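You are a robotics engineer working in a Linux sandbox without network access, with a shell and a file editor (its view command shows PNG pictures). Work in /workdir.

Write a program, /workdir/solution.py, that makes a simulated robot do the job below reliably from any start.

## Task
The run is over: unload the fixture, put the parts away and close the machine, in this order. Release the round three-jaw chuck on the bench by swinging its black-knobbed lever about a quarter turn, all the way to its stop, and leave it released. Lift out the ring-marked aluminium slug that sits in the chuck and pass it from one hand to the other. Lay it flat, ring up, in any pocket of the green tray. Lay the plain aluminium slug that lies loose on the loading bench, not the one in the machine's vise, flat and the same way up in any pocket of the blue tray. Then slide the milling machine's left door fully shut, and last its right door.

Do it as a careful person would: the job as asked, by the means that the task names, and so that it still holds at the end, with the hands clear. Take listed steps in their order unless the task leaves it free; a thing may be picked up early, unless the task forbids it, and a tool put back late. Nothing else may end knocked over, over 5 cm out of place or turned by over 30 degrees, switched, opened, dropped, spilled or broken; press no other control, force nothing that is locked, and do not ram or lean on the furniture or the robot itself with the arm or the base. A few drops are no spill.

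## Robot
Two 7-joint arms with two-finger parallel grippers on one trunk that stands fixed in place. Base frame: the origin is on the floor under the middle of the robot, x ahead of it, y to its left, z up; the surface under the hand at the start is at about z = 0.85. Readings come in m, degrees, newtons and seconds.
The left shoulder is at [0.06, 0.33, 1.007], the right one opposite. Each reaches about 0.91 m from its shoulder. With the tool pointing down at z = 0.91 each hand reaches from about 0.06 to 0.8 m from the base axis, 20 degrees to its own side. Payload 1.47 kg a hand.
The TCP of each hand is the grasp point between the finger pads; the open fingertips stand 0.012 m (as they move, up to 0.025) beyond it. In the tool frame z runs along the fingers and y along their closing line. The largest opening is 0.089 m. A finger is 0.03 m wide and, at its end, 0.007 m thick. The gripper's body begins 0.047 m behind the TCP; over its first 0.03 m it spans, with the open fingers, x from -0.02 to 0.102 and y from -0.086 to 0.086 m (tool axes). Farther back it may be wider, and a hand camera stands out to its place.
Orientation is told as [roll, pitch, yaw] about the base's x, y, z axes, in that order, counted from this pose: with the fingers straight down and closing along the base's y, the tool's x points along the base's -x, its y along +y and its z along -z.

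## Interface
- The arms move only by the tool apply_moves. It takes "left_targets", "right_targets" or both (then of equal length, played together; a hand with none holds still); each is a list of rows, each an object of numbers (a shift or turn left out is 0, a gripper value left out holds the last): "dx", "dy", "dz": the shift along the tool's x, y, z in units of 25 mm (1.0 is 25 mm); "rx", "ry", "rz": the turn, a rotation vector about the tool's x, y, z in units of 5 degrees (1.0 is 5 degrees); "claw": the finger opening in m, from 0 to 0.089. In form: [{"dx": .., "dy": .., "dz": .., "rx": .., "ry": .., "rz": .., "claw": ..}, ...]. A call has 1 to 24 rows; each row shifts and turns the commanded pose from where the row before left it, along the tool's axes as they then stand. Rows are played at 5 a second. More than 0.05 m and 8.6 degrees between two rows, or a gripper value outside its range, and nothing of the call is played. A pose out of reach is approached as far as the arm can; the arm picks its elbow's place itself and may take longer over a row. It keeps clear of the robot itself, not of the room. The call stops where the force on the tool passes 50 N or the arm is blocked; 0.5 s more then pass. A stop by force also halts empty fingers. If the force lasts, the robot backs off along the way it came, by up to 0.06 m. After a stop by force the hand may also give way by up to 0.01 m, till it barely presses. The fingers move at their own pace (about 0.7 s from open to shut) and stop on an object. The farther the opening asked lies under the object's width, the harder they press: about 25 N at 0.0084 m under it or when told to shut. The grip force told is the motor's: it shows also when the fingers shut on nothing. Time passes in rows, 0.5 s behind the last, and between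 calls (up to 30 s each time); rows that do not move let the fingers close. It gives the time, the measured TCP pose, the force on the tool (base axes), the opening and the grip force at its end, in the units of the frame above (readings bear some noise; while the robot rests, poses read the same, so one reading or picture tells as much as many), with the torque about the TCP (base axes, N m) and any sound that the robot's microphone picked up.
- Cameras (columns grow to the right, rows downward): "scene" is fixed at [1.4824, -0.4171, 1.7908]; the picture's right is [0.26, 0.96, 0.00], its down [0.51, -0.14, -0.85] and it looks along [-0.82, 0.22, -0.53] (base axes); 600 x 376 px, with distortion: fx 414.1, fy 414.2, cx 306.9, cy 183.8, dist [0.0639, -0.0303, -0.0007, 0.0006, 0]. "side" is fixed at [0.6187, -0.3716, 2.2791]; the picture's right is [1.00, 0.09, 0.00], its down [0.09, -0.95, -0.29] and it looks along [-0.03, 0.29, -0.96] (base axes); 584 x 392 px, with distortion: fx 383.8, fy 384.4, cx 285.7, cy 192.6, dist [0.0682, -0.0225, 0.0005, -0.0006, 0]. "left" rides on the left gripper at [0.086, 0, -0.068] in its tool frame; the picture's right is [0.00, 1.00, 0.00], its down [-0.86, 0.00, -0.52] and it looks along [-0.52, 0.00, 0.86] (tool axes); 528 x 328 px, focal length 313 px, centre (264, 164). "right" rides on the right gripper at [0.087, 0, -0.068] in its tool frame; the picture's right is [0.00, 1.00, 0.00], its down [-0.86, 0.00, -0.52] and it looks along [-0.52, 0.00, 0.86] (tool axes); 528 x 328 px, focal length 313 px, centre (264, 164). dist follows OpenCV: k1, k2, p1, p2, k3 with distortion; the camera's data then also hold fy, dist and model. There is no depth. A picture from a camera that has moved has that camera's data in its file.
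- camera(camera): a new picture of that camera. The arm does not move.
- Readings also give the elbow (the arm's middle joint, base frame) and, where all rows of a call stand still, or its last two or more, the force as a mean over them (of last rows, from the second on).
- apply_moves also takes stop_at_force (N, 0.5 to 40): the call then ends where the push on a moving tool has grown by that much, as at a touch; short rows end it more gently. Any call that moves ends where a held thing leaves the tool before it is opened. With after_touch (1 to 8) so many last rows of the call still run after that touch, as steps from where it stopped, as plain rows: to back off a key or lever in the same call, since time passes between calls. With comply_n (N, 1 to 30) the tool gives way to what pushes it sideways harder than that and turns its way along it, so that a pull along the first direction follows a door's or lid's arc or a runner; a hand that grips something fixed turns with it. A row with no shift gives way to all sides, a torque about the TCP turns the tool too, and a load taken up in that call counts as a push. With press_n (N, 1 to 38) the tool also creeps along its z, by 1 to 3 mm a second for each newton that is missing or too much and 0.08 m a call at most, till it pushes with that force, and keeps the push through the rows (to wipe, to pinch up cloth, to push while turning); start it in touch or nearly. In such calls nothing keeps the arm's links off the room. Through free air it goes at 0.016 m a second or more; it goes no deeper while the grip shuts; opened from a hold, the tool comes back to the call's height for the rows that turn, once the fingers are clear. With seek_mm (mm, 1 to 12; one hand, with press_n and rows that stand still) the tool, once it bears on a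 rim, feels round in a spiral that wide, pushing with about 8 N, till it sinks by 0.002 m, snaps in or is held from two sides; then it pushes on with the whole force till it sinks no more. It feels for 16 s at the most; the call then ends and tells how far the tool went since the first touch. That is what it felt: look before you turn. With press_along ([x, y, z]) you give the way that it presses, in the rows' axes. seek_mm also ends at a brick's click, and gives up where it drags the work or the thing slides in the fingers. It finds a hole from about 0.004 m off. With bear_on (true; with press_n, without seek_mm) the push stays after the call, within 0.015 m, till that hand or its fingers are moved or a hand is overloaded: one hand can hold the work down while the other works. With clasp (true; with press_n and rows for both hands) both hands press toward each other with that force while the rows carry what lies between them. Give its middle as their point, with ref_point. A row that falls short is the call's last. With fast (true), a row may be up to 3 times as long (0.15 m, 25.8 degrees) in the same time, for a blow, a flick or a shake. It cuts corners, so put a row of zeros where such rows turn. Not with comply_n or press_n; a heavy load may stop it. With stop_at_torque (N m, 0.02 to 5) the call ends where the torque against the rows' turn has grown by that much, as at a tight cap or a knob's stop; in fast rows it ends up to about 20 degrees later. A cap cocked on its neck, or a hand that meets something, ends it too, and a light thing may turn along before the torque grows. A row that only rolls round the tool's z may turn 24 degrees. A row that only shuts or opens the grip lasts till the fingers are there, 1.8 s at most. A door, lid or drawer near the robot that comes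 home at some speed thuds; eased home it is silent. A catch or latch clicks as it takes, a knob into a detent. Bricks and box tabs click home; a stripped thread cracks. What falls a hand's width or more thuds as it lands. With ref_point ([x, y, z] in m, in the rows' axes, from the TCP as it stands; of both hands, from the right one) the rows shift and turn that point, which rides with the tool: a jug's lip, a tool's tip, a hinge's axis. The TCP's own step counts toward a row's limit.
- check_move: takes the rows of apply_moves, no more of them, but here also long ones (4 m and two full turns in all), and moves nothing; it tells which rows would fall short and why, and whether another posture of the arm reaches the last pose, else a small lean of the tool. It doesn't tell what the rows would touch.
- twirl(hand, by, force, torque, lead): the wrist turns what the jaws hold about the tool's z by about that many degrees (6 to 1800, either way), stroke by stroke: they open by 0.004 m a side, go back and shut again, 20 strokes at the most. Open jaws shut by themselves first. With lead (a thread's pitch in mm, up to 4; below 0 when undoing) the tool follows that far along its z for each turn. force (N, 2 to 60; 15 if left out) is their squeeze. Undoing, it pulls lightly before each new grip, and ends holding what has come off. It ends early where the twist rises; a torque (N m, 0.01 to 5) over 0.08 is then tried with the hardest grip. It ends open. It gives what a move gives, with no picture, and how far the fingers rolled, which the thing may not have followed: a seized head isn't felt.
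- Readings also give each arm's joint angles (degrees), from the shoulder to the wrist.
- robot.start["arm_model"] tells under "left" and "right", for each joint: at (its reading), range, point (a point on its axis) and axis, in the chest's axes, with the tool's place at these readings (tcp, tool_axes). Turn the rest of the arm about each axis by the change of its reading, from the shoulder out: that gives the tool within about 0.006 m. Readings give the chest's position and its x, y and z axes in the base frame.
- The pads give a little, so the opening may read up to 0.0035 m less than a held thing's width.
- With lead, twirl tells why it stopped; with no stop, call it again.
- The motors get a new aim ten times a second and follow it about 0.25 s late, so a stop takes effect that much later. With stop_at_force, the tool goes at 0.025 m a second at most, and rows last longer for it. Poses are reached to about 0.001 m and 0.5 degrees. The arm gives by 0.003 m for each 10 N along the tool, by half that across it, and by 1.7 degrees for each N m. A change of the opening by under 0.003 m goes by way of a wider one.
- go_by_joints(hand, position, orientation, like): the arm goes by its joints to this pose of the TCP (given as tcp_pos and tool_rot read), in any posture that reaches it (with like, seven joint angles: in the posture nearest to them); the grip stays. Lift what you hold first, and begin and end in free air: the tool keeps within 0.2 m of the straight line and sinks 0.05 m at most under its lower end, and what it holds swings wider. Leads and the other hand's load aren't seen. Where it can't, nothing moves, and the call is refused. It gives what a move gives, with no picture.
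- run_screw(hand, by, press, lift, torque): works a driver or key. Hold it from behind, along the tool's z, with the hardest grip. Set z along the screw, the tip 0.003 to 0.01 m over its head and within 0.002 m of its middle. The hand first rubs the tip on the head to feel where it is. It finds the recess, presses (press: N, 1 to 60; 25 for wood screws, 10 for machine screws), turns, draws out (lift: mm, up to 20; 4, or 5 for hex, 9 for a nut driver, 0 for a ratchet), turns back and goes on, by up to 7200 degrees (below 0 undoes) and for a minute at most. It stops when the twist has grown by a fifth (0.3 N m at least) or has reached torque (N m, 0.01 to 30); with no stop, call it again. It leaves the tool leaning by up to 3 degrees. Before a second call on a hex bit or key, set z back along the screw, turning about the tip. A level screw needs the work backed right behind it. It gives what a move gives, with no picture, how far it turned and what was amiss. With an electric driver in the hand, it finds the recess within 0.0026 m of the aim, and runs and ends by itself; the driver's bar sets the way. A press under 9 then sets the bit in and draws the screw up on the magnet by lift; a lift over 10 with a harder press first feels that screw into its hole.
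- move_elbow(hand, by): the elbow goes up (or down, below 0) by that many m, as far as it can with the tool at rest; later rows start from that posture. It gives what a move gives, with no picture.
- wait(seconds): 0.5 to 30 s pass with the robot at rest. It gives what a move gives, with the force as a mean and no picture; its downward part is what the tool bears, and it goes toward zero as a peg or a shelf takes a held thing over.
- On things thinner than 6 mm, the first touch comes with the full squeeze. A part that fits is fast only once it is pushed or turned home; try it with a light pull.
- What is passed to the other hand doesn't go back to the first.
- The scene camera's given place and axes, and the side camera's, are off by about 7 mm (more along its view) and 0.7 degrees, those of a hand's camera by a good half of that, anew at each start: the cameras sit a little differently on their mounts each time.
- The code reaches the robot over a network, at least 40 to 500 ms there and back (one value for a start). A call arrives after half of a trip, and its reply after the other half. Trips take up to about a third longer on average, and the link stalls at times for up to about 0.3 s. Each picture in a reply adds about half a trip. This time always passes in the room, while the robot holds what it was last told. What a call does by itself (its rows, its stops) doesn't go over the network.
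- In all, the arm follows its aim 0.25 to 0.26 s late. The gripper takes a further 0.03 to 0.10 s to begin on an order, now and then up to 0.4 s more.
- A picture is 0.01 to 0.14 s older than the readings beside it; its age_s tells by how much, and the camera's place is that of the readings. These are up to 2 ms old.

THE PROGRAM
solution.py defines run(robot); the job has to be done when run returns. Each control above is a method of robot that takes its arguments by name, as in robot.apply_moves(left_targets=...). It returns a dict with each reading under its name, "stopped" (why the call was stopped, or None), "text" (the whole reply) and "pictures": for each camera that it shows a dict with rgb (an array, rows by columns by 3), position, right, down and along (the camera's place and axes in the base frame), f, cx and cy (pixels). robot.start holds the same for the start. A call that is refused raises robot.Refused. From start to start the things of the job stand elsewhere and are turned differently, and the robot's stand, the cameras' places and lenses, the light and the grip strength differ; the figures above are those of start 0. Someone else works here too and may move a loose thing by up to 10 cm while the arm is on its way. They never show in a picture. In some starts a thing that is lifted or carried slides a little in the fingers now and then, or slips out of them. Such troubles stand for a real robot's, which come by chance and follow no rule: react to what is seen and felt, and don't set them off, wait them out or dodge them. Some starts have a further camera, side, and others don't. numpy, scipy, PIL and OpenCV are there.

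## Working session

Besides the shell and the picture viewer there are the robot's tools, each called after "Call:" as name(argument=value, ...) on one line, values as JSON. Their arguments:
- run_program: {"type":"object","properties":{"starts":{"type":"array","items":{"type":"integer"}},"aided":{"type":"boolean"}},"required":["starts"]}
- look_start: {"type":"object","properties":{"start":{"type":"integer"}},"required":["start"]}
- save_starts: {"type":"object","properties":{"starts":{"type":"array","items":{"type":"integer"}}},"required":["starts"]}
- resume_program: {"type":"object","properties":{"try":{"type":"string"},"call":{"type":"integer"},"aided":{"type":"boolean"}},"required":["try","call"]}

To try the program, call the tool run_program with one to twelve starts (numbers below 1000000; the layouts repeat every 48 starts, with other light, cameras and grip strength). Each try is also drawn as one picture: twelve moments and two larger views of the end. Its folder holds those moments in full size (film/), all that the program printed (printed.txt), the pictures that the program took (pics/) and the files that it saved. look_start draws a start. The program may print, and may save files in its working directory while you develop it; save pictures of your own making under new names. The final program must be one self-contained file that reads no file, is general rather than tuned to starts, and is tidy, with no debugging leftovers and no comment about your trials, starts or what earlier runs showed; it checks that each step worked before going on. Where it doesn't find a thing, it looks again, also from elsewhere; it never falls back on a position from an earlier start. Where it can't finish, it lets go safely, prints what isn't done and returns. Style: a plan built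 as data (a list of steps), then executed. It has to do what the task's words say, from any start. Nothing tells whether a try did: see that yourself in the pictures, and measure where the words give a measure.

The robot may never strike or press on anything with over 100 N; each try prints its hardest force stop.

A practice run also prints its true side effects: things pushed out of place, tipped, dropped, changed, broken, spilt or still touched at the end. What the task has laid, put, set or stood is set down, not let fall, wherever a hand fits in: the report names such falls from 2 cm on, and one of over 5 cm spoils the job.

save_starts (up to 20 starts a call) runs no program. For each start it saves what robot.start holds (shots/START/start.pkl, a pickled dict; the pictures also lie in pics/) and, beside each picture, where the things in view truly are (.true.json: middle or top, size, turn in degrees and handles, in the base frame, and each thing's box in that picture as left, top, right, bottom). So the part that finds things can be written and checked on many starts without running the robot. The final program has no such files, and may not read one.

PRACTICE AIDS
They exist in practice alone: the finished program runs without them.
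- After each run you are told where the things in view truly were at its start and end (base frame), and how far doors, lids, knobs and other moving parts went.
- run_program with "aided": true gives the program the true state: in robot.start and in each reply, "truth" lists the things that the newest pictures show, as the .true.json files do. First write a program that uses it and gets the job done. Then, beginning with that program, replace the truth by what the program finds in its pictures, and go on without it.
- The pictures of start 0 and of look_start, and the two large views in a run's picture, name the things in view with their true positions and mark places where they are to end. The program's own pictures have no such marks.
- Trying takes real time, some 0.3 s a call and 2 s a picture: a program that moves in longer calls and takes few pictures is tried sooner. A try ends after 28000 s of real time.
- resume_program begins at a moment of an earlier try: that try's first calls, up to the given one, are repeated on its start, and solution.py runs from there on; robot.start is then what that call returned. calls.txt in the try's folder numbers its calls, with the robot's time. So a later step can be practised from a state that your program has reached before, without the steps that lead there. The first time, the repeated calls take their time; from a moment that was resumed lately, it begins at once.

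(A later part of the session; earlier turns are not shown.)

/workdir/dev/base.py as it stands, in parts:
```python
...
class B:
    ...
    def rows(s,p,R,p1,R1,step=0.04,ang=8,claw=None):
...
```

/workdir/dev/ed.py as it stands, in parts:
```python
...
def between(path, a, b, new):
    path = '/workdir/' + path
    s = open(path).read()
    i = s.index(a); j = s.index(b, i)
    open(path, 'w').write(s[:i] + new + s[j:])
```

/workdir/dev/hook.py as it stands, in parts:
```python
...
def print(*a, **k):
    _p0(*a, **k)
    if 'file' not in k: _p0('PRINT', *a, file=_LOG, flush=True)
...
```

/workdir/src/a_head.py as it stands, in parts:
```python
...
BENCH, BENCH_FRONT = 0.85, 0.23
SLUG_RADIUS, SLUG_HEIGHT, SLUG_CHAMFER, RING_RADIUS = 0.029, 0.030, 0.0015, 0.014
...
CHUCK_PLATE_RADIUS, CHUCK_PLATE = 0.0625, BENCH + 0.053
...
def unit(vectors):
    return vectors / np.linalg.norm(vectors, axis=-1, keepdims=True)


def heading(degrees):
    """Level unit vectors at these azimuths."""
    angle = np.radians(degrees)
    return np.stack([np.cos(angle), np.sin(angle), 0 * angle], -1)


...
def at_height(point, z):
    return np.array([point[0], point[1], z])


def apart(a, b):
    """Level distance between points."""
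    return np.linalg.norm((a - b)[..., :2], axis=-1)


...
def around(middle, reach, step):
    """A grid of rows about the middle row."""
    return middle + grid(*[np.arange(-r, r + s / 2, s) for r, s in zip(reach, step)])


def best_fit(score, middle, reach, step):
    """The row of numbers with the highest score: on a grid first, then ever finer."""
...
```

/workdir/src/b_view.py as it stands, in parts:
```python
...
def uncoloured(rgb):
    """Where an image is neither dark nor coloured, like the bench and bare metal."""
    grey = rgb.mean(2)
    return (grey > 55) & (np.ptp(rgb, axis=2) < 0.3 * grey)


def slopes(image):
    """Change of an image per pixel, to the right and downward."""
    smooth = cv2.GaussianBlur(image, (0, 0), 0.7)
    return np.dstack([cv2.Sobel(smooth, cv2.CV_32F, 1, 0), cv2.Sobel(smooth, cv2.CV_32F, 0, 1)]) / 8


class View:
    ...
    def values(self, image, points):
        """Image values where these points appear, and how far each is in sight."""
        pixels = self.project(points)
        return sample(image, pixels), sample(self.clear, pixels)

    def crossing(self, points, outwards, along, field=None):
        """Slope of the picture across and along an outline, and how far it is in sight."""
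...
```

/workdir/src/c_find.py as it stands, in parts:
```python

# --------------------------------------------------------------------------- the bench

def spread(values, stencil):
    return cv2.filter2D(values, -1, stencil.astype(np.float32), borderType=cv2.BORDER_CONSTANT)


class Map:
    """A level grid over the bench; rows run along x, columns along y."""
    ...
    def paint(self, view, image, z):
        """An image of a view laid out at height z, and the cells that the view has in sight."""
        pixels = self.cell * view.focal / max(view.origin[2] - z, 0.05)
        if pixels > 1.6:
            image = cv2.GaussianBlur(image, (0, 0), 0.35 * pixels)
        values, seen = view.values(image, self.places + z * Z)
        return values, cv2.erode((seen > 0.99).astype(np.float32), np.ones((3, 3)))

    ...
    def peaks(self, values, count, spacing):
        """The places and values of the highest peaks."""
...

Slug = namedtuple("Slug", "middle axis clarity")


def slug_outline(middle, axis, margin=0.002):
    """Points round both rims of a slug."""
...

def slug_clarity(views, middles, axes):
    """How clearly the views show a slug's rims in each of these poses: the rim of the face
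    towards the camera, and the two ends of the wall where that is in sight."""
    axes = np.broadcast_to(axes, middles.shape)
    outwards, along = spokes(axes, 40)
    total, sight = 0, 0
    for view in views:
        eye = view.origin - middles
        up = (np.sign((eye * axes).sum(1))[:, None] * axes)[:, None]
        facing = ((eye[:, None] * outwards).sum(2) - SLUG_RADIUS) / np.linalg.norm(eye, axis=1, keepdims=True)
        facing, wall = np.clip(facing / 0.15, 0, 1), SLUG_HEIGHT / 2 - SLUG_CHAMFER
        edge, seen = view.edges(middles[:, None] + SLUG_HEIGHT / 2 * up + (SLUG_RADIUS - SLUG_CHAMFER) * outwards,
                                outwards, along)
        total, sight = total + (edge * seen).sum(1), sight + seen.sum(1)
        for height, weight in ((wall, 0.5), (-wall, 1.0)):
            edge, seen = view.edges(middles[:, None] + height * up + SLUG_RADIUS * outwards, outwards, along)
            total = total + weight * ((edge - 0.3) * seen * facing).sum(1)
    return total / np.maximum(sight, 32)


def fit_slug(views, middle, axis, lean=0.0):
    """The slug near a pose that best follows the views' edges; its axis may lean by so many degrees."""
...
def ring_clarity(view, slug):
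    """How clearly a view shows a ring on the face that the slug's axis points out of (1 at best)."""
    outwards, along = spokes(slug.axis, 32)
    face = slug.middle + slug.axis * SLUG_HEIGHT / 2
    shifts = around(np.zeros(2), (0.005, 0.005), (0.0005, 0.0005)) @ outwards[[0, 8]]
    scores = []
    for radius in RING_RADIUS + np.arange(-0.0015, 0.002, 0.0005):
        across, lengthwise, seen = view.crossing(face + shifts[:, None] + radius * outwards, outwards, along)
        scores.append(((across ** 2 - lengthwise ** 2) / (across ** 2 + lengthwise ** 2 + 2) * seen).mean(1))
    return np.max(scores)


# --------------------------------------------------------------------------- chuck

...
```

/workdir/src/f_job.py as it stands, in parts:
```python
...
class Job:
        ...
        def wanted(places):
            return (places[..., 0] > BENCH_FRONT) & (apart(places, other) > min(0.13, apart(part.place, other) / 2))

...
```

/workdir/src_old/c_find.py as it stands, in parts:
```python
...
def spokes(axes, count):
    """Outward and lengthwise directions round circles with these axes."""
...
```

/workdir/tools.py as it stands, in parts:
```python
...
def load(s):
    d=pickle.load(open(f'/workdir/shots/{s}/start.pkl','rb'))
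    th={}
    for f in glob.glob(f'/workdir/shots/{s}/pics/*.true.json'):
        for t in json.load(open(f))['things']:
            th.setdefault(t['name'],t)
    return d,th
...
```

View /workdir/v/a.png

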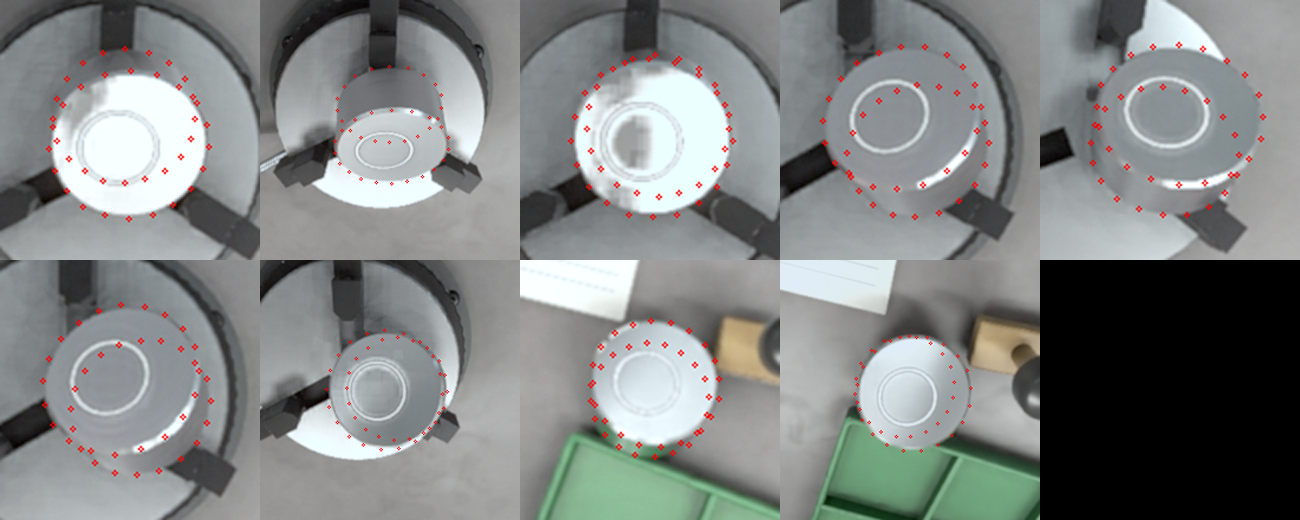

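```bash
cd /workdir; cp -r src src_v2; cat > dev/e1.py <<'EOF'
from dev.ed import *
between('src/c_find.py','    def discs(self','class Room','''    def shapes(self, views, z, outline, normals, inside):
        """For each cell, how well the views show a shape of bare metal about it at height z (1 at best).
        Stencils give its edges, the azimuths across them in radians, and its inside."""
        outline, votes, sight = outline / outline.sum(), 0, 0
        for view in views:
            rgb, seen = self.paint(view, view.rgb, z)
            gy, gx = slopes(rgb.mean(2)).transpose(2, 0, 1)
            weight = seen / (gx ** 2 + gy ** 2 + 9)
            edges = (spread((gx ** 2 - gy ** 2) * weight, outline * np.cos(2 * normals))
                     + spread(2 * gx * gy * weight, outline * np.sin(2 * normals)))
            votes = votes + edges * spread(np.float32(uncoloured(rgb)), inside / inside.sum())
            sight = sight + spread(seen, outline)
        return votes / np.maximum(sight, 0.8)

    def discs(self, views, z, radius):
        """Votes for a level disc."""
        dx, dy = self.offsets(radius + 2 * self.cell)
        rim = np.maximum(1 - np.abs(np.hypot(dx, dy) - radius) / self.cell, 0)
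        return self.shapes(views, z, rim, np.arctan2(dy, dx), np.hypot(dx, dy) < 0.8 * radius)

    def rollers(self, views, yaw):
        """Votes for a slug on its side: two rims, and streaks on the wall between them."""
        offsets = self.offsets(0.035)
        along, across = (np.abs(np.tensordot(heading(angle)[:2], offsets, 1)) for angle in (yaw, yaw + 90))
        rims = (np.abs(along - SLUG_HEIGHT / 2) < 0.002) & (across < 0.8 * SLUG_RADIUS)
        wall = (along < 0.4 * SLUG_HEIGHT) & (across < SLUG_RADIUS)
        return self.shapes(views, BENCH + 1.7 * SLUG_RADIUS, rims / rims.sum() + wall / wall.sum(),
                           np.radians(yaw + 90 * wall), wall)


''')
between('src/c_find.py','def fit_slug','def fit_held_slug','''def fit_slug(views, middle, axis, shift=0.004, depth=0.009, lean=0):
    """The slug near a pose that best follows the views' edges. It may lie shifted across and
    along the last view's line of sight, and lean by so many degrees."""
    sight = unit(middle - views[-1].origin)
    shifts, leans = np.vstack([spokes(sight, 4)[0][:2], sight]), spokes(axis, 4)[0][:2]

    def poses(rows):
        axes = unit(axis + np.tan(np.radians(rows[:, 3:])) @ leans)
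        return middle + rows[:, :3] @ shifts + (axis - axes) * SLUG_HEIGHT / 2 * axis[2], axes

    def score(rows):
        middles, axes = poses(rows)
        lowest = middles[:, 2] - SLUG_HEIGHT / 2 * np.abs(axes[:, 2]) - SLUG_RADIUS * np.hypot(*axes[:, :2].T)
        return slug_clarity(views, middles, axes) - 50 * np.maximum(BENCH - 0.001 - lowest, 0)

    row, clarity = best_fit(score, np.zeros(5), (shift, shift, depth, lean, lean), (0.001, 0.001, 0.003, 6, 6))
    return Slug(*(values[0] for values in poses(row[None])), clarity)


def fit_roller(views, place, yaw):
    """The slug on its side near this place and yaw; its axis points to the camera's side."""
    row, clarity = best_fit(lambda rows: slug_clarity(views, rows[:, :3], heading(rows[:, 3])),
                            (*place[:2], BENCH + SLUG_RADIUS, yaw), (0.008, 0.008, 0, 12), (0.001, 0.001, 1, 4))
    return Slug(row[:3], heading(row[3]) * np.sign(heading(row[3]) @ (views[-1].origin - row[:3])), clarity)


def find_slug(views, area, wanted):
    """The clearest slug in an area whose place is wanted; it may lie flat, raised, leaning or on its side."""
    mask = wanted(area.places)
    slugs = [fit_slug(views, at_height(place, top - SLUG_HEIGHT / 2), Z)
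             for top in (BENCH + SLUG_HEIGHT + 0.003, BENCH + 0.055, CHUCK_PLATE + SLUG_HEIGHT)
             for place, _ in area.peaks(area.discs(views, top, SLUG_RADIUS - 0.001) * mask, 3, 0.02)]
    flat = max(slugs, key=lambda slug: slug.clarity)
    leaning = fit_slug(views, flat.middle, Z, 0.001, 0.003, 30)
    rollers = [(*area.peaks(area.rollers(views, yaw) * mask, 1, 0)[0], yaw) for yaw in range(0, 180, 15)]
    rollers = [fit_roller(views, place, yaw) for place, _, yaw in sorted(rollers, key=lambda r: -r[1])[:5]]
    roller = max(rollers, key=lambda slug: slug.clarity)
    return flat, leaning, roller


''')
EOF
python -m dev.e1; cat > dev/t10.py <<'EOF'
from dev.lib import *
import time
S=pickle.load(open('dev/set.pkl','rb'))
rng=np.random.default_rng(0)
for s in S:
    if s['kind']=='flat' and rng.random()>0.12: continue
    v=V(s['d']); c=np.array(s['t']['centre']); T=[np.array(s['d']['known'][n]['centre']) for n in (RING,PLAIN)]
    o=max(T,key=lambda t:apart(t,c))
    t0=time.time()
    if s['close']: R=find_slug([v],Map(c[:2],(0.06,0.06)),lambda p:apart(p,c)<0.025)
    else: R=find_slug([v],Map(v.origin[:2],(0.24,0.24)),lambda p:(apart(p,o)>0.05)&(p[...,0]>0.23))
    print(s['run'],s['i'],s['kind'],'close' if s['close'] else 'far',*['| %.2f e%.0f'%(r.clarity,1000*np.linalg.norm(r.middle-c)) for r in R],'%.1fs'%(time.time()-t0), R[2].middle if R[2].clarity>0.6 and s['kind']!='side' else '')
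EOF
python -m dev.t10
```

```text
014_start12 13 flat far | 1.45 e2 | 1.57 e9 | 0.32 e183 1.9s 
014_start12 14 flat close | 1.75 e1 | 1.76 e1 | 0.58 e16 1.2s 
014_start13 12 flat close | 1.29 e2 | 1.32 e2 | 0.60 e42 1.2s [0.63 0.35 0.88]
014_start13 17 flat close | 1.66 e0 | 1.66 e0 | 0.51 e17 1.3s 
014_start14 13 flat far | 1.53 e2 | 1.67 e8 | 0.50 e115 1.8s 
014_start17 19 flat close | 1.68 e1 | 1.68 e1 | 0.54 e10 0.9s 
014_start18 9 flat close | 1.07 e1 | 1.10 e2 | 0.49 e39 1.1s 
014_start18 27 flat close | 1.37 e1 | 1.37 e1 | 0.59 e11 1.1s 
014_start33 13 flat far | 1.52 e0 | 1.52 e0 | 0.50 e159 1.7s 
015_start16 8 flat far | 1.85 e2 | 1.85 e2 | 0.73 e193 1.7s [0.71 0.3  0.88]
015_start33 14 flat close | 1.63 e1 | 1.63 e1 | 0.52 e17 1.1s 
015_start33 27 flat close | 1.70 e1 | 1.70 e1 | 0.60 e10 0.8s 
015_start37 16 flat far | 0.49 e15 | 0.53 e18 | 0.70 e134 1.4s [0.51 0.22 0.88]
015_start37 19 flat far | 0.93 e8 | 0.94 e10 | 0.70 e134 1.3s [0.51 0.22 0.88]
015_start37 21 flat far | 0.70 e8 | 0.89 e11 | 0.72 e136 1.3s [0.51 0.22 0.88]
015_start37 24 flat far | 1.31 e7 | 1.41 e3 | 0.75 e163 1.3s [0.51 0.22 0.88]
015_start37 30 flat close | 1.79 e1 | 1.79 e1 | 0.69 e10 0.9s [ 0.38 -0.24  0.88]
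016_start20 14 flat close | 1.68 e2 | 1.69 e2 | 0.60 e16 1.0s 
016_start20 27 flat close | 1.69 e1 | 1.70 e1 | 0.69 e10 1.1s [0.36 0.09 0.88]
016_start21 9 flat close | 1.35 e3 | 1.35 e3 | 0.65 e42 0.9s [0.62 0.35 0.88]
016_start23 8 flat far | 1.27 e2 | 1.33 e7 | 0.75 e175 1.5s [0.76 0.24 0.88]
016_start37 31 flat close | 1.55 e1 | 1.56 e1 | 0.72 e25 1.1s [ 0.43 -0.01  0.88]
016_start44 13 flat far | 1.54 e1 | 1.62 e7 | 1.67 e117 1.7s [ 0.57 -0.11  0.88]
017_start26 16 lean far | 1.28 e7 | 1.56 e3 | 0.73 e168 1.8s [0.71 0.21 0.88]
017_start26 17 lean close | 0.65 e59 | 0.70 e56 | 0.84 e57 1.2s [0.62 0.35 0.88]
017_start26 18 lean far | 1.37 e4 | 1.43 e3 | 0.55 e206 1.9s 
017_start26 21 flat close | 1.19 e2 | 1.19 e1 | 0.74 e40 1.2s [0.64 0.36 0.88]
017_start26 24 lean far | 0.67 e150 | 0.80 e155 | 0.78 e165 1.9s [0.71 0.2  0.88]
017_start26 26 lean far | 0.73 e27 | 0.88 e27 | 0.54 e50 1.8s 
017_start26 27 lean far | 0.85 e10 | 1.09 e1 | 0.74 e163 1.9s [0.76 0.23 0.88]
017_start26 28 lean close | 1.00 e14 | 1.05 e13 | 0.49 e49 1.1s 
017_start26 40 flat far | 1.37 e3 | 1.44 e8 | 0.46 e95 1.8s 
017_start26 42 flat close | 1.38 e0 | 1.39 e0 | 0.47 e15 1.1s 
017_start26 45 lean far | 1.27 e4 | 1.42 e5 | 0.98 e110 1.7s [ 0.47 -0.31  0.88]
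017_start26 46 lean close | 0.90 e9 | 1.23 e3 | 0.92 e27 1.1s [ 0.51 -0.19  0.88]
017_start26 59 side far | 0.40 e13 | 0.42 e16 | 0.93 e4 1.6s 
017_start26 60 side far | 0.47 e8 | 0.50 e10 | 0.85 e1 1.7s 
017_start27 8 flat far | 1.29 e1 | 1.32 e3 | 0.66 e211 1.6s [0.73 0.17 0.88]
017_start27 9 flat close | 1.30 e2 | 1.30 e2 | 0.61 e43 1.2s [0.62 0.35 0.88]
017_start28 18 flat close | 1.76 e2 | 1.78 e2 | 0.63 e16 1.1s [0.61 0.15 0.88]
017_start28 26 side far | 0.51 e139 | 0.63 e140 | 1.04 e3 1.6s 
017_start28 27 side far | 0.53 e258 | 0.56 e260 | 0.68 e3 1.6s 
017_start28 29 side close | 0.46 e28 | 0.63 e23 | 1.12 e0 1.2s 
017_start28 31 side far | 0.85 e164 | 0.87 e164 | 1.06 e1 1.9s 
017_start28 36 side far | 0.53 e140 | 0.62 e144 | 0.73 e3 2.0s 
017_start38 20 flat far | 1.26 e9 | 1.33 e14 | 0.96 e150 2.1s [0.64 0.42 0.88]
017_start38 23 side far | 0.56 e129 | 0.72 e131 | 0.75 e121 2.1s 
017_start38 24 side far | 0.50 e158 | 0.54 e161 | 0.72 e6 2.1s 
017_start38 25 side far | 0.62 e116 | 0.76 e119 | 0.72 e2 2.0s 
017_start38 26 side far | 0.56 e161 | 0.62 e164 | 0.81 e8 2.0s 
```

```bash
cd /workdir; cp src_v2/c_find.py src/c_find.py; cat > dev/e1.py <<'EOF'
from dev.ed import *
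between('src/c_find.py','def fit_slug','def fit_held_slug','''def fit_slug(views, middle, axis, shift=0.004, depth=0.009, lean=0):
    """The slug near a pose that best follows the views' edges. Its upper face may be shifted across
    and along the last view's line of sight, and it may lean by so many degrees."""
    sight = unit(middle - views[-1].origin)
    shifts, leans = np.vstack([spokes(sight, 4)[0][:2], sight]), spokes(axis, 4)[0][:2]

    def poses(rows):
        axes = unit(axis + np.tan(np.radians(rows[:, 3:])) @ leans)
        return middle + rows[:, :3] @ shifts + (axis - axes) * SLUG_HEIGHT / 2, axes

    def score(rows):
        middles, axes = poses(rows)
        lowest = middles[:, 2] - SLUG_HEIGHT / 2 * np.abs(axes[:, 2]) - SLUG_RADIUS * np.hypot(*axes[:, :2].T)
        return slug_clarity(views, middles, axes) - 50 * np.maximum(BENCH - 0.001 - lowest, 0)

    step = 0.0015 if lean else 0.001
    row, clarity = best_fit(score, np.zeros(5), (shift, shift, depth, lean, lean), (step, step, 0.003, 6, 6))
    return Slug(*(values[0] for values in poses(row[None])), clarity)


def flat_or_leaning(flat, leaning):
    """The flat fit of a slug, unless one that leans is clearly better."""
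    return leaning if leaning.axis[2] < np.cos(np.radians(6)) and leaning.clarity > 1.05 * flat.clarity else flat


def find_slug(views, area, wanted):
    """The clearest slug in an area whose place is wanted; it may lie flat, raised or leaning."""
    slugs = [fit_slug(views, at_height(place, top - SLUG_HEIGHT / 2), Z)
             for top in (BENCH + SLUG_HEIGHT + 0.003, BENCH + 0.055, CHUCK_PLATE + SLUG_HEIGHT)
             for place, _ in area.peaks(area.discs(views, top, SLUG_RADIUS - 0.001) * wanted(area.places), 3, 0.02)]
    slugs.sort(key=lambda slug: -slug.clarity)
    leaning = [fit_slug(views, slug.middle, Z, 0.003, 0.003, 30) for slug in slugs[:4]]
    return flat_or_leaning(slugs[0], max(leaning, key=lambda slug: slug.clarity))


''')
EOF
python -m dev.e1; cat > dev/t10.py <<'EOF'
from dev.lib import *
import time
S=pickle.load(open('dev/set.pkl','rb'))
rng=np.random.default_rng(0)
far={}
def desc(r,c): return '| %.2f e%.0f l%.0f'%(r.clarity,1000*np.linalg.norm(r.middle-c),np.degrees(np.arccos(r.axis[2])))
for a,b in zip(S,S[1:]):
    if a['close'] or not b['close'] or a['run']!=b['run'] or a['i']+1!=b['i'] or a['t']['name']!=b['t']['name']: continue
    if a['kind']=='flat' and rng.random()>0.15: continue
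    v=V(a['d']); w=V(b['d']); c=np.array(b['t']['centre']); T=[np.array(a['d']['known'][n]['centre']) for n in (RING,PLAIN)]
    o=max(T,key=lambda t:apart(t,c))
    t0=time.time()
    f=find_slug([v],Map(v.origin[:2],(0.24,0.24)),lambda p:(apart(p,o)>0.05)&(p[...,0]>0.23)); t1=time.time()
    g=find_slug([w],Map(f.middle[:2],(0.06,0.06)),lambda p:apart(p,f.middle)<0.025); t2=time.time()
    j=fit_slug([w,v],f.middle,Z,0.0015,0.03,30); t3=time.time()
    k=fit_slug([w],j.middle,j.axis,0.003,0.003,6)
    print(a['run'],a['i'],a['kind'],a['t']['tilt'],*[desc(r,c) for r in (f,g,j,k)],'%.1f %.1f %.1fs'%(t1-t0,t2-t1,t3-t2))
for a in S:
    if a['kind']=='lean' and not a['close']:
        v=V(a['d']);c=np.array(a['t']['centre']); T=[np.array(a['d']['known'][n]['centre']) for n in (RING,PLAIN)]; o=max(T,key=lambda t:apart(t,c))
        print(a['run'],a['i'],desc(find_slug([v],Map(v.origin[:2],(0.24,0.24)),lambda p:(apart(p,o)>0.05)&(p[...,0]>0.23)),c))
EOF
python -m dev.t10
```

```text
014_start12 21 flat 0 | 0.73 e18 l17 | 1.35 e0 l0 | 0.92 e2 l1 | 1.36 e0 l1 2.6 2.4 2.1s
014_start13 8 flat 0 | 1.21 e2 l0 | 1.20 e3 l0 | 1.13 e1 l3 | 1.20 e3 l0 2.4 2.4 2.1s
014_start15 8 flat 0 | 1.20 e2 l0 | 1.22 e2 l0 | 1.16 e2 l1 | 1.18 e2 l1 2.4 2.4 2.1s
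014_start15 21 flat 0 | 0.73 e16 l24 | 1.57 e1 l0 | 1.08 e2 l0 | 1.58 e1 l1 2.5 2.4 2.2s
014_start18 8 flat 0 | 1.07 e5 l0 | 1.07 e1 l0 | 0.98 e0 l1 | 1.10 e2 l2 2.4 2.4 2.2s
014_start18 13 flat 0 | 1.56 e8 l15 | 1.60 e1 l0 | 1.51 e2 l1 | 1.62 e1 l1 2.5 2.4 2.2s
015_start33 13 flat 0 | 1.39 e9 l17 | 1.63 e1 l0 | 1.44 e1 l1 | 1.63 e1 l1 2.6 2.5 2.1s
016_start20 13 flat 0 | 1.72 e7 l16 | 1.68 e2 l0 | 1.60 e2 l1 | 1.68 e2 l1 2.1 2.2 2.0s
016_start23 8 flat 0 | 1.27 e2 l0 | 1.24 e2 l0 | 1.24 e1 l2 | 1.27 e1 l2 2.2 2.3 2.1s
016_start25 8 flat 0 | 1.30 e3 l0 | 1.49 e4 l0 | 1.29 e2 l0 | 1.46 e1 l1 2.5 2.5 2.3s
016_start37 8 flat 0 | 1.22 e3 l0 | 1.30 e3 l0 | 1.24 e2 l0 | 1.30 e3 l0 2.6 2.4 2.2s
017_start26 8 flat 0 | 1.04 e6 l0 | 1.14 e3 l0 | 1.04 e2 l1 | 1.18 e3 l1 2.4 2.2 2.0s
017_start26 16 lean 22 | 1.56 e3 l22 | 1.32 e4 l22 | 0.90 e11 l26 | 0.66 e18 l49 2.5 2.7 2.4s
017_start26 27 lean 26 | 1.16 e1 l26 | 1.11 e14 l7 | 0.93 e4 l18 | 1.15 e4 l20 2.6 2.5 2.2s
017_start26 45 lean 18 | 1.42 e4 l15 | 1.23 e3 l22 | 1.25 e1 l17 | 1.23 e4 l25 2.4 2.5 2.7s
017_start26 16 | 1.56 e3 l22
017_start26 18 | 1.51 e20 l37
017_start26 24 | 1.03 e1 l27
017_start26 26 | 0.95 e47 l24
017_start26 27 | 1.16 e1 l26
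017_start26 45 | 1.42 e4 l15
```

```bash
cd /workdir; cat > dev/t11.py <<'EOF'
from dev.lib import *
import time
S=pickle.load(open('dev/set.pkl','rb'))
def desc(r,c): return '| %.2f e%2.0f l%2.0f'%(r.clarity,1000*np.linalg.norm(r.middle-c),np.degrees(np.arccos(r.axis[2])))
def fs(views,area,wanted,n,shift,depth,again):
    slugs = [fit_slug(views, at_height(place, top - SLUG_HEIGHT / 2), Z)
             for top in (BENCH + SLUG_HEIGHT + 0.003, BENCH + 0.055, CHUCK_PLATE + SLUG_HEIGHT)
             for place, _ in area.peaks(area.discs(views, top, SLUG_RADIUS - 0.001) * wanted(area.places), 3, 0.02)]
    slugs.sort(key=lambda slug: -slug.clarity)
    l = max([fit_slug(views, slug.middle, Z, shift, depth, 30) for slug in slugs[:n]],key=lambda s:s.clarity)
    if again: l=max(l,fit_slug(views,l.middle,l.axis,0.0015,0.012,12),key=lambda s:s.clarity)
    return flat_or_leaning(slugs[0],l)
for a in S:
    if a['kind']!='lean': continue
    v=V(a['d']);c=np.array(a['t']['centre']); T=[np.array(a['d']['known'][n]['centre']) for n in (RING,PLAIN)]; o=max(T,key=lambda t:apart(t,c))
    args=([v],Map(c[:2],(0.06,0.06)),lambda p:apart(p,c)<0.025) if a['close'] else ([v],Map(v.origin[:2],(0.24,0.24)),lambda p:(apart(p,o)>0.05)&(p[...,0]>0.23))
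    out=[]
    for par in ((1,.0015,.003,0),(4,.0015,.003,0),(4,.0015,.003,1),(4,.003,.003,1),(4,.0015,.009,0),(9,.0015,.003,1)):
        t0=time.time(); out.append(desc(fs(*args,*par),c)+' %.1f'%(time.time()-t0))
    print(a['i'],a['t']['tilt'],'c' if a['close'] else 'f',*out)
EOF
python -m dev.t11
```

```text
16 22 f | 1.56 e 3 l22 1.0 | 1.56 e 3 l22 2.1 | 1.56 e 3 l22 1.8 | 1.56 e 3 l22 3.8 | 1.56 e 3 l22 2.7 | 1.56 e 3 l22 4.2
17 22 c | 0.70 e56 l 7 0.8 | 1.11 e 1 l19 2.4 | 1.36 e 2 l23 1.7 | 1.36 e 2 l23 4.5 | 0.87 e14 l26 4.4 | 1.36 e 2 l23 4.2
18 22 f | 1.37 e 4 l 0 1.2 | 1.51 e20 l37 2.5 | 1.53 e18 l38 2.8 | 1.53 e18 l38 3.6 | 1.53 e19 l38 3.7 | 1.53 e18 l38 3.6
24 26 f | 0.80 e150 l28 1.2 | 1.03 e 1 l27 1.7 | 1.03 e 1 l27 1.7 | 1.03 e 1 l27 3.2 | 1.03 e 1 l27 2.3 | 1.03 e 1 l27 2.8
26 26 f | 0.88 e27 l11 0.8 | 0.95 e47 l24 1.9 | 0.96 e49 l24 1.8 | 0.96 e49 l24 2.7 | 0.96 e49 l24 2.3 | 1.05 e142 l32 2.8
27 26 f | 1.16 e 1 l26 0.8 | 1.16 e 1 l26 1.5 | 1.16 e 1 l26 1.6 | 1.16 e 1 l26 3.2 | 1.09 e 1 l22 2.6 | 1.16 e 1 l26 2.7
28 26 c | 1.10 e14 l 7 0.6 | 1.10 e14 l 7 1.5 | 1.10 e14 l 7 1.5 | 1.10 e14 l 7 2.8 | 1.10 e14 l 7 2.0 | 1.10 e14 l 7 2.6
45 18 f | 1.42 e 4 l15 0.7 | 1.42 e 4 l15 1.5 | 1.42 e 4 l15 1.6 | 1.42 e 4 l15 2.9 | 1.42 e 4 l15 2.2 | 1.42 e 4 l15 2.5
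46 18 c | 1.23 e 3 l22 0.5 | 1.23 e 3 l22 1.2 | 1.23 e 3 l22 1.4 | 1.23 e 3 l22 2.6 | 1.23 e 3 l22 2.1 | 1.23 e 3 l22 2.6
```

```bash
cd /workdir; cat > dev/e1.py <<'EOF'
from dev.ed import *
between('src/c_find.py','def flat_or_leaning','def fit_held_slug','''def find_slug(views, area, wanted):
    """The clearest slug in an area whose place is wanted; it may lie flat, raised or leaning."""
    flats = [fit_slug(views, at_height(place, top - SLUG_HEIGHT / 2), Z, 0.004, 0.009, 0)
             for top in (BENCH + SLUG_HEIGHT + 0.003, BENCH + 0.055, CHUCK_PLATE + SLUG_HEIGHT)
             for place, _ in area.peaks(area.discs(views, top, SLUG_RADIUS - 0.001) * wanted(area.places), 3, 0.02)]
    flat, *others = sorted(flats, key=lambda slug: -slug.clarity)
    leaning = max((fit_slug(views, slug.middle, Z, 0.0015, 0.003, 30) for slug in (flat, *others[:3])),
                  key=lambda slug: slug.clarity)
    leaning = fit_slug(views, leaning.middle, leaning.axis, 0.0015, 0.012, 12)
    return leaning if leaning.axis[2] < np.cos(np.radians(6)) and leaning.clarity > 1.05 * flat.clarity else flat


''')
sub('src/c_find.py','shift=0.004, depth=0.009, lean=0','shift, depth, lean')
EOF
python -m dev.e1; cat > dev/t12.py <<'EOF'
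from dev.lib import *
import time
from multiprocessing import Pool
cv2.setNumThreads(1)
S=pickle.load(open('dev/set.pkl','rb'))
def job(k):
    a=S[k]; v=V(a['d']);c=np.array(a['t']['centre']); K=a['d']['known']; T=[np.array(K[n]['centre']) for n in (RING,PLAIN)]; o=max(T,key=lambda t:apart(t,c))
    if a['close']:
        r=find_slug([v],Map(c[:2],(0.06,0.06)),lambda p:apart(p,c)<0.025)
        area=Map(c[:2],(0.14,0.2))
    else:
        area=Map(v.origin[:2],(0.24,0.24)); r=find_slug([v],area,lambda p:(apart(p,o)>0.05)&(p[...,0]>0.23))
    f=find_slug([v],area,lambda p:(apart(p,o)>0.08)&(apart(p,c)>0.08)&(p[...,0]>0.23))
    near=min((x for x in K.values() if 'centre' in x),key=lambda x:apart(np.array(x['centre']),f.middle))['name']
    return (a['run'],a['i'],a['close'],a['kind'],r.clarity,1000*np.linalg.norm(r.middle-c),np.degrees(np.arccos(r.axis[2])),f.clarity,np.degrees(np.arccos(f.axis[2])),f.middle,near)
if __name__=='__main__':
    R=Pool(2).map(job,[k for k in range(len(S)) if S[k]['kind']!='side' and (k%3==0 or S[k]['kind']=='lean')])
    for close in (True,False):
        Q=[r for r in R if r[2]==close]
        print('close' if close else 'far',len(Q))
        for r in sorted(Q,key=lambda r:r[4])[:8]: print('  true',r[0],r[1],r[3],'%.2f e%.0f l%.0f'%r[4:7])
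        for r in sorted(Q,key=lambda r:-r[5])[:6]: print('  err',r[0],r[1],r[3],'%.2f e%.0f l%.0f'%r[4:7])
        for r in sorted(Q,key=lambda r:-r[7])[:10]: print('  false',r[0],r[1],'%.2f l%.0f'%r[7:9],r[9],r[10])
EOF
OMP_NUM_THREADS=1 OPENBLAS_NUM_THREADS=1 python -m dev.t12
```

```text
close 43
  true 015_start22 9 flat 1.00 e3 l0
  true 017_start26 28 lean 1.10 e14 l7
  true 016_start20 9 flat 1.15 e3 l0
  true 014_start17 9 flat 1.16 e3 l0
  true 017_start26 21 flat 1.19 e2 l0
  true 014_start13 9 flat 1.20 e3 l0
  true 016_start24 9 flat 1.22 e3 l0
  true 017_start26 46 lean 1.23 e3 l22
  err 017_start26 28 lean 1.10 e14 l7
  err 014_start17 9 flat 1.16 e3 l0
  err 014_start13 9 flat 1.20 e3 l0
  err 017_start26 46 lean 1.23 e3 l22
  err 015_start22 9 flat 1.00 e3 l0
  err 016_start24 9 flat 1.22 e3 l0
  false 014_start14 14 1.70 l50 [ 0.6  -0.07  0.89] job card
  false 016_start37 14 1.22 l36 [ 0.58 -0.04  0.91] job card
  false 016_start44 19 1.14 l39 [ 0.29 -0.29  0.88] ring-marked aluminium slug
  false 017_start26 17 1.11 l42 [0.58 0.2  0.91] oilstone
  false 015_start36 29 1.09 l0 [0.24 0.24 0.9 ] round aluminium slug
  false 015_start22 19 0.97 l0 [ 0.27 -0.19  0.9 ] green parts tray
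  false 016_start20 19 0.84 l36 [ 0.35 -0.3   0.92] green parts tray
  false 016_start20 27 0.79 l0 [0.24 0.18 0.88] round aluminium slug
  false 016_start44 9 0.70 l30 [0.51 0.32 0.91] round aluminium slug
  false 014_start33 14 0.68 l43 [0.32 0.1  0.92] ring-marked aluminium slug
far 50
  true 015_start37 13 flat 0.54 e21 l16
  true 015_start37 16 flat 0.56 e42 l19
  true 015_start36 22 flat 0.69 e9 l0
  true 014_start15 21 flat 0.73 e16 l24
  true 016_start21 21 flat 0.78 e13 l20
  true 015_start37 32 flat 0.89 e12 l19
  true 016_start25 21 flat 0.92 e1 l0
  true 015_start37 19 flat 0.93 e8 l0
  err 017_start26 26 lean 0.96 e49 l24
  err 015_start37 16 flat 0.56 e42 l19
  err 015_start37 13 flat 0.54 e21 l16
  err 017_start26 18 lean 1.53 e18 l38
  err 014_start15 21 flat 0.73 e16 l24
  err 017_start28 23 flat 1.41 e15 l17
  false 016_start37 8 1.20 l29 [0.72 0.28 0.95] spoked aluminium wheel
  false 015_start44 8 1.09 l14 [0.73 0.19 0.92] spoked aluminium wheel
  false 016_start23 8 1.06 l28 [0.75 0.19 0.89] spoked aluminium wheel
  false 017_start26 26 1.05 l32 [0.73 0.24 0.88] spoked aluminium wheel
  false 017_start28 12 1.04 l19 [0.72 0.23 0.92] spoked aluminium wheel
  false 015_start16 8 1.03 l25 [0.75 0.28 0.88] spoked aluminium wheel
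  false 015_start36 8 1.02 l28 [0.72 0.33 0.95] spoked aluminium wheel
  false 017_start26 12 1.00 l30 [0.75 0.18 0.88] spoked aluminium wheel
  false 017_start26 18 0.97 l19 [0.72 0.24 0.93] spoked aluminium wheel
  false 017_start26 24 0.88 l19 [0.72 0.24 0.93] spoked aluminium wheel
```

```bash
cd /workdir; cat > dev/t13.py <<'EOF'
from dev.lib import *
from multiprocessing import Pool
cv2.setNumThreads(1)
S=pickle.load(open('dev/set.pkl','rb'))
def cands(v,area,wanted):
    flats = [fit_slug([v], at_height(place, top - SLUG_HEIGHT / 2), Z, 0.004, 0.009, 0)
             for top in (BENCH + SLUG_HEIGHT + 0.003, BENCH + 0.055, CHUCK_PLATE + SLUG_HEIGHT)
             for place, _ in area.peaks(area.discs([v], top, SLUG_RADIUS - 0.001) * wanted(area.places), 3, 0.02)]
    flats.sort(key=lambda s:-s.clarity)
    return [tuple(s) for s in flats[:4]+[fit_slug([v], s.middle, Z, 0.0015, 0.003, 30) for s in flats[:4]]]
def job(k):
    a=S[k]; v=V(a['d']);c=np.array(a['t']['centre']); K=a['d']['known']; T=[np.array(K[n]['centre']) for n in (RING,PLAIN)]; o=max(T,key=lambda t:apart(t,c))
    area=Map(c[:2],(0.14,0.2)) if a['close'] else Map(v.origin[:2],(0.24,0.24))
    return k,cands(v,Map(c[:2],(0.06,0.06)),lambda p:apart(p,c)<0.025),cands(v,area,lambda p:(apart(p,o)>0.08)&(apart(p,c)>0.08)&(p[...,0]>0.23))
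if __name__=='__main__':
    pickle.dump(Pool(2).map(job,[k for k in range(len(S)) if S[k]['kind']!='side']),open('dev/cands.pkl','wb'))
EOF
OMP_NUM_THREADS=1 OPENBLAS_NUM_THREADS=1 python -m dev.t13
cat > dev/t14.py <<'EOF'
from dev.lib import *
S=pickle.load(open('dev/set.pkl','rb')); C=pickle.load(open('dev/cands.pkl','rb'))
def feats(v,s):
    m,ax,cl=s; out,al=spokes(ax,40); face=m+ax*SLUG_HEIGHT/2
    a,l,seen=v.crossing(face+(SLUG_RADIUS-SLUG_CHAMFER)*out,out,al)
    rim=((a*a-l*l)/(a*a+l*l+1)*seen).sum()/max(seen.sum(),32)
    pts=face+np.array([0.004,0.008,0.019,0.022,0.024])[:,None,None]*out
    sl,seen2=v.values(np.linalg.norm(v.slopes,axis=2),pts); un,_=v.values(np.float32(uncoloured(v.rgb)),pts)
    w=seen2/max(seen2.sum(),1)
    return cl,rim,((sl<3)*w).sum(),((sl<6)*w).sum(),(un*w).sum(),np.degrees(np.arccos(ax[2]))
R=[]
for k,t,f in C:
    a=S[k]; v=V(a['d']); c=np.array(a['t']['centre']); K=a['d']['known']; T=[np.array(K[n]['centre']) for n in (RING,PLAIN)]
    good=[s for s in t if np.linalg.norm(s[0]-c)<0.02]
    if good: 
        fl=[s for s in good if s[1][2]==1]
        R.append((1,a['close'],a['run'],a['i'],*feats(v,max(fl if fl and a['kind']=='flat' else good,key=lambda s:s[2])),''))
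    else: print('missed',a['run'],a['i'])
    for s in f:
        if s[2]>0.55 and all(np.linalg.norm(np.cross(unit(s[0]-v.origin),t_-v.origin))>0.03 for t_ in T):
            near=min((x for x in K.values() if 'centre' in x),key=lambda x:apart(np.array(x['centre']),s[0]))['name']
            R.append((0,a['close'],a['run'],a['i'],*feats(v,s),near))
pickle.dump(R,open('dev/feat.pkl','wb'))
for close in (True,False):
  for lab in (1,0):
    A=np.array([r[4:10] for r in R if r[0]==lab and r[1]==close])
    print('close' if close else 'far',lab,len(A)); print(np.percentile(A,[0,2,10,50,90,98,100],axis=0).T)
EOF
python -m dev.t14
```

```text
missed 017_start26 26
close 1 135
[[ 1.    1.03  1.17  1.54  1.77  1.89  1.93]
 [ 0.7   0.77  0.88  0.98  0.99  0.99  1.  ]
 [ 0.45  0.48  0.64  0.84  0.95  1.    1.  ]
 [ 0.67  0.76  0.86  0.93  1.    1.    1.  ]
 [ 0.99  1.    1.    1.    1.    1.    1.  ]
 [ 0.    0.    0.    0.    0.    2.26 22.39]]
close 0 126
[[ 0.55  0.56  0.57  0.75  1.13  1.31  1.7 ]
 [-0.27 -0.01  0.33  0.56  0.74  0.86  0.96]
 [ 0.    0.    0.08  0.62  0.81  1.    1.  ]
 [ 0.    0.    0.27  0.79  0.9   1.    1.  ]
 [ 0.01  0.56  0.97  1.    1.    1.    1.  ]
 [ 0.    0.    0.    4.29 41.03 43.85 48.74]]
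far 1 123
[[ 0.49  0.59  0.79  1.23  1.54  1.7   1.9 ]
 [ 0.63  0.67  0.81  0.97  0.99  0.99  1.  ]
 [ 0.41  0.54  0.63  0.86  0.98  1.    1.  ]
 [ 0.69  0.73  0.89  0.96  1.    1.    1.  ]
 [ 1.    1.    1.    1.    1.    1.    1.  ]
 [ 0.    0.    0.    0.    0.   18.89 34.24]]
far 0 321
[[ 0.55  0.55  0.56  0.65  0.84  1.    1.14]
 [ 0.12  0.22  0.35  0.45  0.54  0.62  0.68]
 [ 0.14  0.2   0.27  0.37  0.74  0.95  1.  ]
 [ 0.31  0.35  0.39  0.48  0.92  0.99  1.  ]
 [ 0.67  0.82  0.9   0.97  1.    1.    1.  ]
 [ 0.    0.    0.   10.16 28.31 36.29 41.66]]
```

```bash
cd /workdir; cat > dev/t15.py <<'EOF'
from dev.lib import *
R=pickle.load(open('dev/feat.pkl','rb'))
for close in (True,False):
    print('close' if close else 'far')
    for lab,sg,n in ((1,1,6),(0,-1,9)):
        for r in sorted([r for r in R if r[0]==lab and r[1]==close],key=lambda r:sg*r[5]*r[7])[:n]: print(' ',lab,r[2],r[3],'%.2f'%(r[5]*r[7]),np.array(r[4:10]),r[10])
EOF
python -m dev.t15
```

```text
close
  1 017_start26 28 0.57 [1.1  0.7  0.63 0.81 1.   7.08] 
  1 014_start33 14 0.63 [1.36 0.82 0.49 0.76 1.   0.  ] 
  1 015_start44 16 0.66 [1.63 0.98 0.51 0.67 1.   0.  ] 
  1 014_start18 9 0.67 [1.07 0.78 0.67 0.87 1.   0.  ] 
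  1 015_start33 14 0.68 [1.63 0.93 0.5  0.72 1.   0.  ] 
  1 016_start24 9 0.70 [1.22 0.77 0.75 0.9  0.99 0.  ] 
  0 015_start36 9 0.64 [ 0.61  0.74  0.09  0.86  0.84 31.73] oilstone
  0 017_start26 13 0.60 [ 0.59  0.7   0.8   0.85  0.01 35.79] oilstone
  0 015_start36 24 0.60 [0.97 0.75 0.64 0.8  1.   6.72] round aluminium slug
  0 015_start22 9 0.58 [ 0.62  0.71  0.04  0.81  0.91 33.18] oilstone
  0 016_start44 9 0.57 [ 0.64  0.62  0.9   0.92  1.   27.58] oilstone
  0 015_start22 19 0.57 [0.78 0.73 0.59 0.78 1.   0.  ] green parts tray
  0 015_start33 19 0.57 [1.24 0.79 0.56 0.72 1.   0.  ] green parts tray
  0 014_start33 19 0.57 [1.31 0.84 0.54 0.67 1.   0.  ] green parts tray
  0 014_start33 19 0.57 [1.31 0.84 0.54 0.67 1.   0.  ] green parts tray
far
  1 015_start37 13 0.45 [0.49 0.63 0.58 0.7  1.   0.  ] 
  1 015_start37 16 0.46 [0.5  0.66 0.53 0.69 1.   0.  ] 
  1 017_start26 18 0.53 [ 1.46  0.75  0.57  0.71  1.   34.24] 
  1 017_start26 24 0.61 [ 0.7   0.68  0.87  0.89  1.   10.03] 
  1 015_start37 14 0.63 [1.13 0.83 0.59 0.76 1.   0.  ] 
  1 015_start36 21 0.66 [0.53 0.66 0.98 0.99 1.   0.  ] 
  0 016_start24 21 0.62 [ 0.75  0.62  1.    1.    1.   12.65] right chuck jaw
  0 016_start25 21 0.56 [ 0.69  0.57  0.66  0.97  1.   27.15] rear chuck jaw
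  0 016_start24 21 0.55 [ 0.84  0.56  0.98  0.98  1.   20.47] left chuck jaw
  0 017_start38 15 0.55 [0.65 0.6  0.71 0.92 1.   6.  ] left chuck jaw
  0 016_start20 21 0.55 [ 0.56  0.57  0.94  0.96  1.   27.76] right chuck jaw
  0 017_start38 20 0.55 [ 0.84  0.59  0.79  0.93  1.   32.58] left chuck jaw
  0 016_start20 21 0.53 [ 0.57  0.55  0.95  0.96  1.   29.45] right chuck jaw
  0 017_start38 18 0.51 [ 0.72  0.52  0.9   0.99  1.   29.06] left chuck jaw
  0 017_start38 18 0.51 [ 0.72  0.51  0.91  0.99  1.   29.75] left chuck jaw
```

```bash
cd /workdir; cat > dev/e1.py <<'EOF'
from dev.ed import *
sub('src/c_find.py','"middle axis clarity")\n\n\ndef slug_outline','"middle axis clarity fit")\n\n\ndef slug_outline')
sub('src/c_find.py','''    row, clarity = best_fit(score, np.zeros(5), (shift, shift, depth, lean, lean), (step, step, 0.003, 6, 6))
    return Slug(*(values[0] for values in poses(row[None])), clarity)
''','''    row, fit = best_fit(score, np.zeros(5), (shift, shift, depth, lean, lean), (step, step, 0.003, 6, 6))
    (middle,), (axis,) = poses(row[None])
    clarity = circle_clarity(views, middle + axis * SLUG_HEIGHT / 2, axis, SLUG_RADIUS - SLUG_CHAMFER)
    return Slug(middle, axis, clarity, fit * max(clarity, 0))
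''')
sub('src/c_find.py','''def slug_clarity(views''','''def circle_clarity(views, middles, axis, radius):
    """The share of a circle about each middle along which the views show an edge."""
    outwards, along = spokes(axis, 40)
    total, sight = 0, 0
    for view in views:
        across, lengthwise, seen = view.crossing(middles[..., None, :] + radius * outwards, outwards, along)
        total = total + ((across ** 2 - lengthwise ** 2) / (across ** 2 + lengthwise ** 2 + 1.5) * seen).sum(-1)
        sight = sight + seen.sum(-1)
    return total / np.maximum(sight, 32)


def slug_clarity(views''')
between('src/c_find.py','    flat, *others = sorted','def fit_held_slug','''    flat, *others = sorted(flats, key=lambda slug: -slug.fit)
    leaning = max((fit_slug(views, slug.middle, Z, 0.0015, 0.003, 30) for slug in (flat, *others[:3])),
                  key=lambda slug: slug.fit)
    leaning = fit_slug(views, leaning.middle, leaning.axis, 0.0015, 0.012, 12)
    return leaning if leaning.axis[2] < np.cos(np.radians(6)) and leaning.fit > 1.06 * flat.fit else flat


''')
between('src/c_find.py','''    outwards, along = spokes(slug.axis, 32)''','\n\n# ------------------------------------------------------------------------'+'--- chuck','''    shifts = around(np.zeros(2), (0.005, 0.005), (0.0005, 0.0005)) @ spokes(slug.axis, 4)[0][:2]
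    return max(circle_clarity([view], slug.middle + slug.axis * SLUG_HEIGHT / 2 + shifts, slug.axis, radius).max()
               for radius in RING_RADIUS + np.arange(-0.0015, 0.002, 0.0005))
''')
EOF
python -m dev.e1; sed -i 's/slug_clarity/outline_fit/g' src/*.py; sed -i 's/"""How clearly the views show a slug.s rims in each of these poses: the rim of the face/"""How well a slug in each of these poses follows the views'"'"' edges, by the rim of the face/; s/    towards the camera, and the two ends of the wall where that is in sight."""/    towards the camera and by the two ends of the wall where that is in sight."""/' src/c_find.py
sed -i 's/return (a\[.run.\],a\[.i.\],a\[.close.\],a\[.kind.\],r.clarity/return (a["run"],a["i"],a["close"],a["kind"]+(" R" if a["t"]["name"]==RING and a["t"]["tilt"]<90 else " P")+" %.2f"%ring_clarity(v,r),r.clarity/; s/k%3==0/k%2==0/' dev/t12.py
cat >> dev/t12.py <<'EOF'
        for n in 'RP': print(n,np.sort([float(r[3].split()[2]) for r in Q if r[3].split()[1]==n])[[0,1,2,-3,-2,-1]])
        print('false leans',[(r[0],r[1],round(r[6])) for r in Q if r[3][0]=='f' and r[6]>0 and close])
EOF
OMP_NUM_THREADS=1 OPENBLAS_NUM_THREADS=1 python -m dev.t12
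```

```text
close 71
  true 017_start26 28 lean R 0.64 0.70 e14 l7
  true 015_start22 9 flat R 0.63 0.76 e3 l0
  true 016_start24 9 flat R 0.89 0.77 e3 l0
  true 016_start23 9 flat R 0.92 0.81 e2 l0
  true 016_start25 9 flat R 0.96 0.85 e1 l0
  true 017_start26 21 flat R 0.92 0.86 e2 l0
  true 017_start26 17 lean R 0.97 0.87 e2 l23
  true 016_start20 9 flat R 0.93 0.87 e3 l0
  err 017_start26 28 lean R 0.64 0.70 e14 l7
  err 015_start37 25 flat R 0.99 0.94 e5 l0
  err 017_start26 46 lean R 0.94 0.98 e4 l25
  err 016_start37 9 flat R 0.93 0.89 e3 l0
  err 015_start22 9 flat R 0.63 0.76 e3 l0
  err 015_start37 9 flat R 0.94 0.95 e3 l0
  false 016_start19 27 0.99 l35 [ 0.29 -0.01  0.91] blue parts tray
  false 017_start38 14 0.97 l44 [0.55 0.27 0.88] oilstone
  false 016_start44 22 0.96 l34 [0.33 0.33 0.9 ] round aluminium slug
  false 016_start37 14 0.94 l36 [ 0.58 -0.04  0.91] job card
  false 017_start26 17 0.86 l42 [0.58 0.2  0.91] oilstone
  false 014_start33 19 0.84 l0 [ 0.26 -0.19  0.9 ] green parts tray
  false 017_start28 14 0.79 l44 [0.64 0.3  0.88] right chuck jaw
  false 014_start12 22 0.78 l38 [0.46 0.28 0.89] round aluminium slug
  false 015_start44 9 0.75 l27 [0.52 0.32 0.92] round aluminium slug
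  false 017_start28 22 0.74 l44 [0.64 0.3  0.88] right chuck jaw
R [0.63 0.64 0.76 0.98 0.99 0.99]
P [0.   0.01 0.01 0.27 0.27 0.28]
false leans []
far 62
  true 015_start36 21 flat P 0.06 0.66 e2 l0
  true 015_start37 16 flat R 0.99 0.71 e42 l19
  true 017_start26 26 lean R 0.91 0.73 e49 l24
  true 015_start36 23 flat P 0.03 0.77 e1 l0
  true 017_start26 24 lean R 0.99 0.77 e1 l27
  true 014_start14 16 flat R 0.99 0.79 e8 l0
  true 016_start21 21 flat P 0.04 0.80 e13 l20
  true 015_start37 17 flat R 0.99 0.81 e10 l0
  err 017_start26 26 lean R 0.91 0.73 e49 l24
  err 015_start37 16 flat R 0.99 0.71 e42 l19
  err 015_start37 24 flat R 0.99 0.83 e14 l0
  err 017_start27 17 flat P 0.05 0.82 e14 l0
  err 015_start37 19 flat P 0.33 0.85 e13 l0
  err 016_start21 21 flat P 0.04 0.80 e13 l20
  false 014_start12 8 0.73 l30 [0.73 0.23 0.88] spoked aluminium wheel
  false 014_start17 13 0.71 l31 [0.72 0.12 0.91] spoked aluminium wheel
  false 016_start44 13 0.71 l27 [0.73 0.1  0.88] spoked aluminium wheel
  false 016_start19 21 0.70 l46 [0.57 0.34 0.9 ] right chuck jaw
  false 015_start16 8 0.69 l25 [0.75 0.28 0.88] spoked aluminium wheel
  false 014_start18 13 0.68 l25 [0.72 0.07 0.92] spoked aluminium wheel
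  false 014_start13 16 0.66 l29 [0.72 0.14 0.9 ] spoked aluminium wheel
  false 016_start24 21 0.66 l13 [0.65 0.34 0.91] right chuck jaw
  false 017_start28 8 0.65 l27 [0.75 0.19 0.88] spoked aluminium wheel
  false 014_start13 8 0.65 l27 [0.75 0.19 0.89] spoked aluminium wheel
R [0.68 0.7  0.74 0.99 0.99 0.99]
P [-0.    0.01  0.01  0.33  0.34  0.38]
false leans []
```

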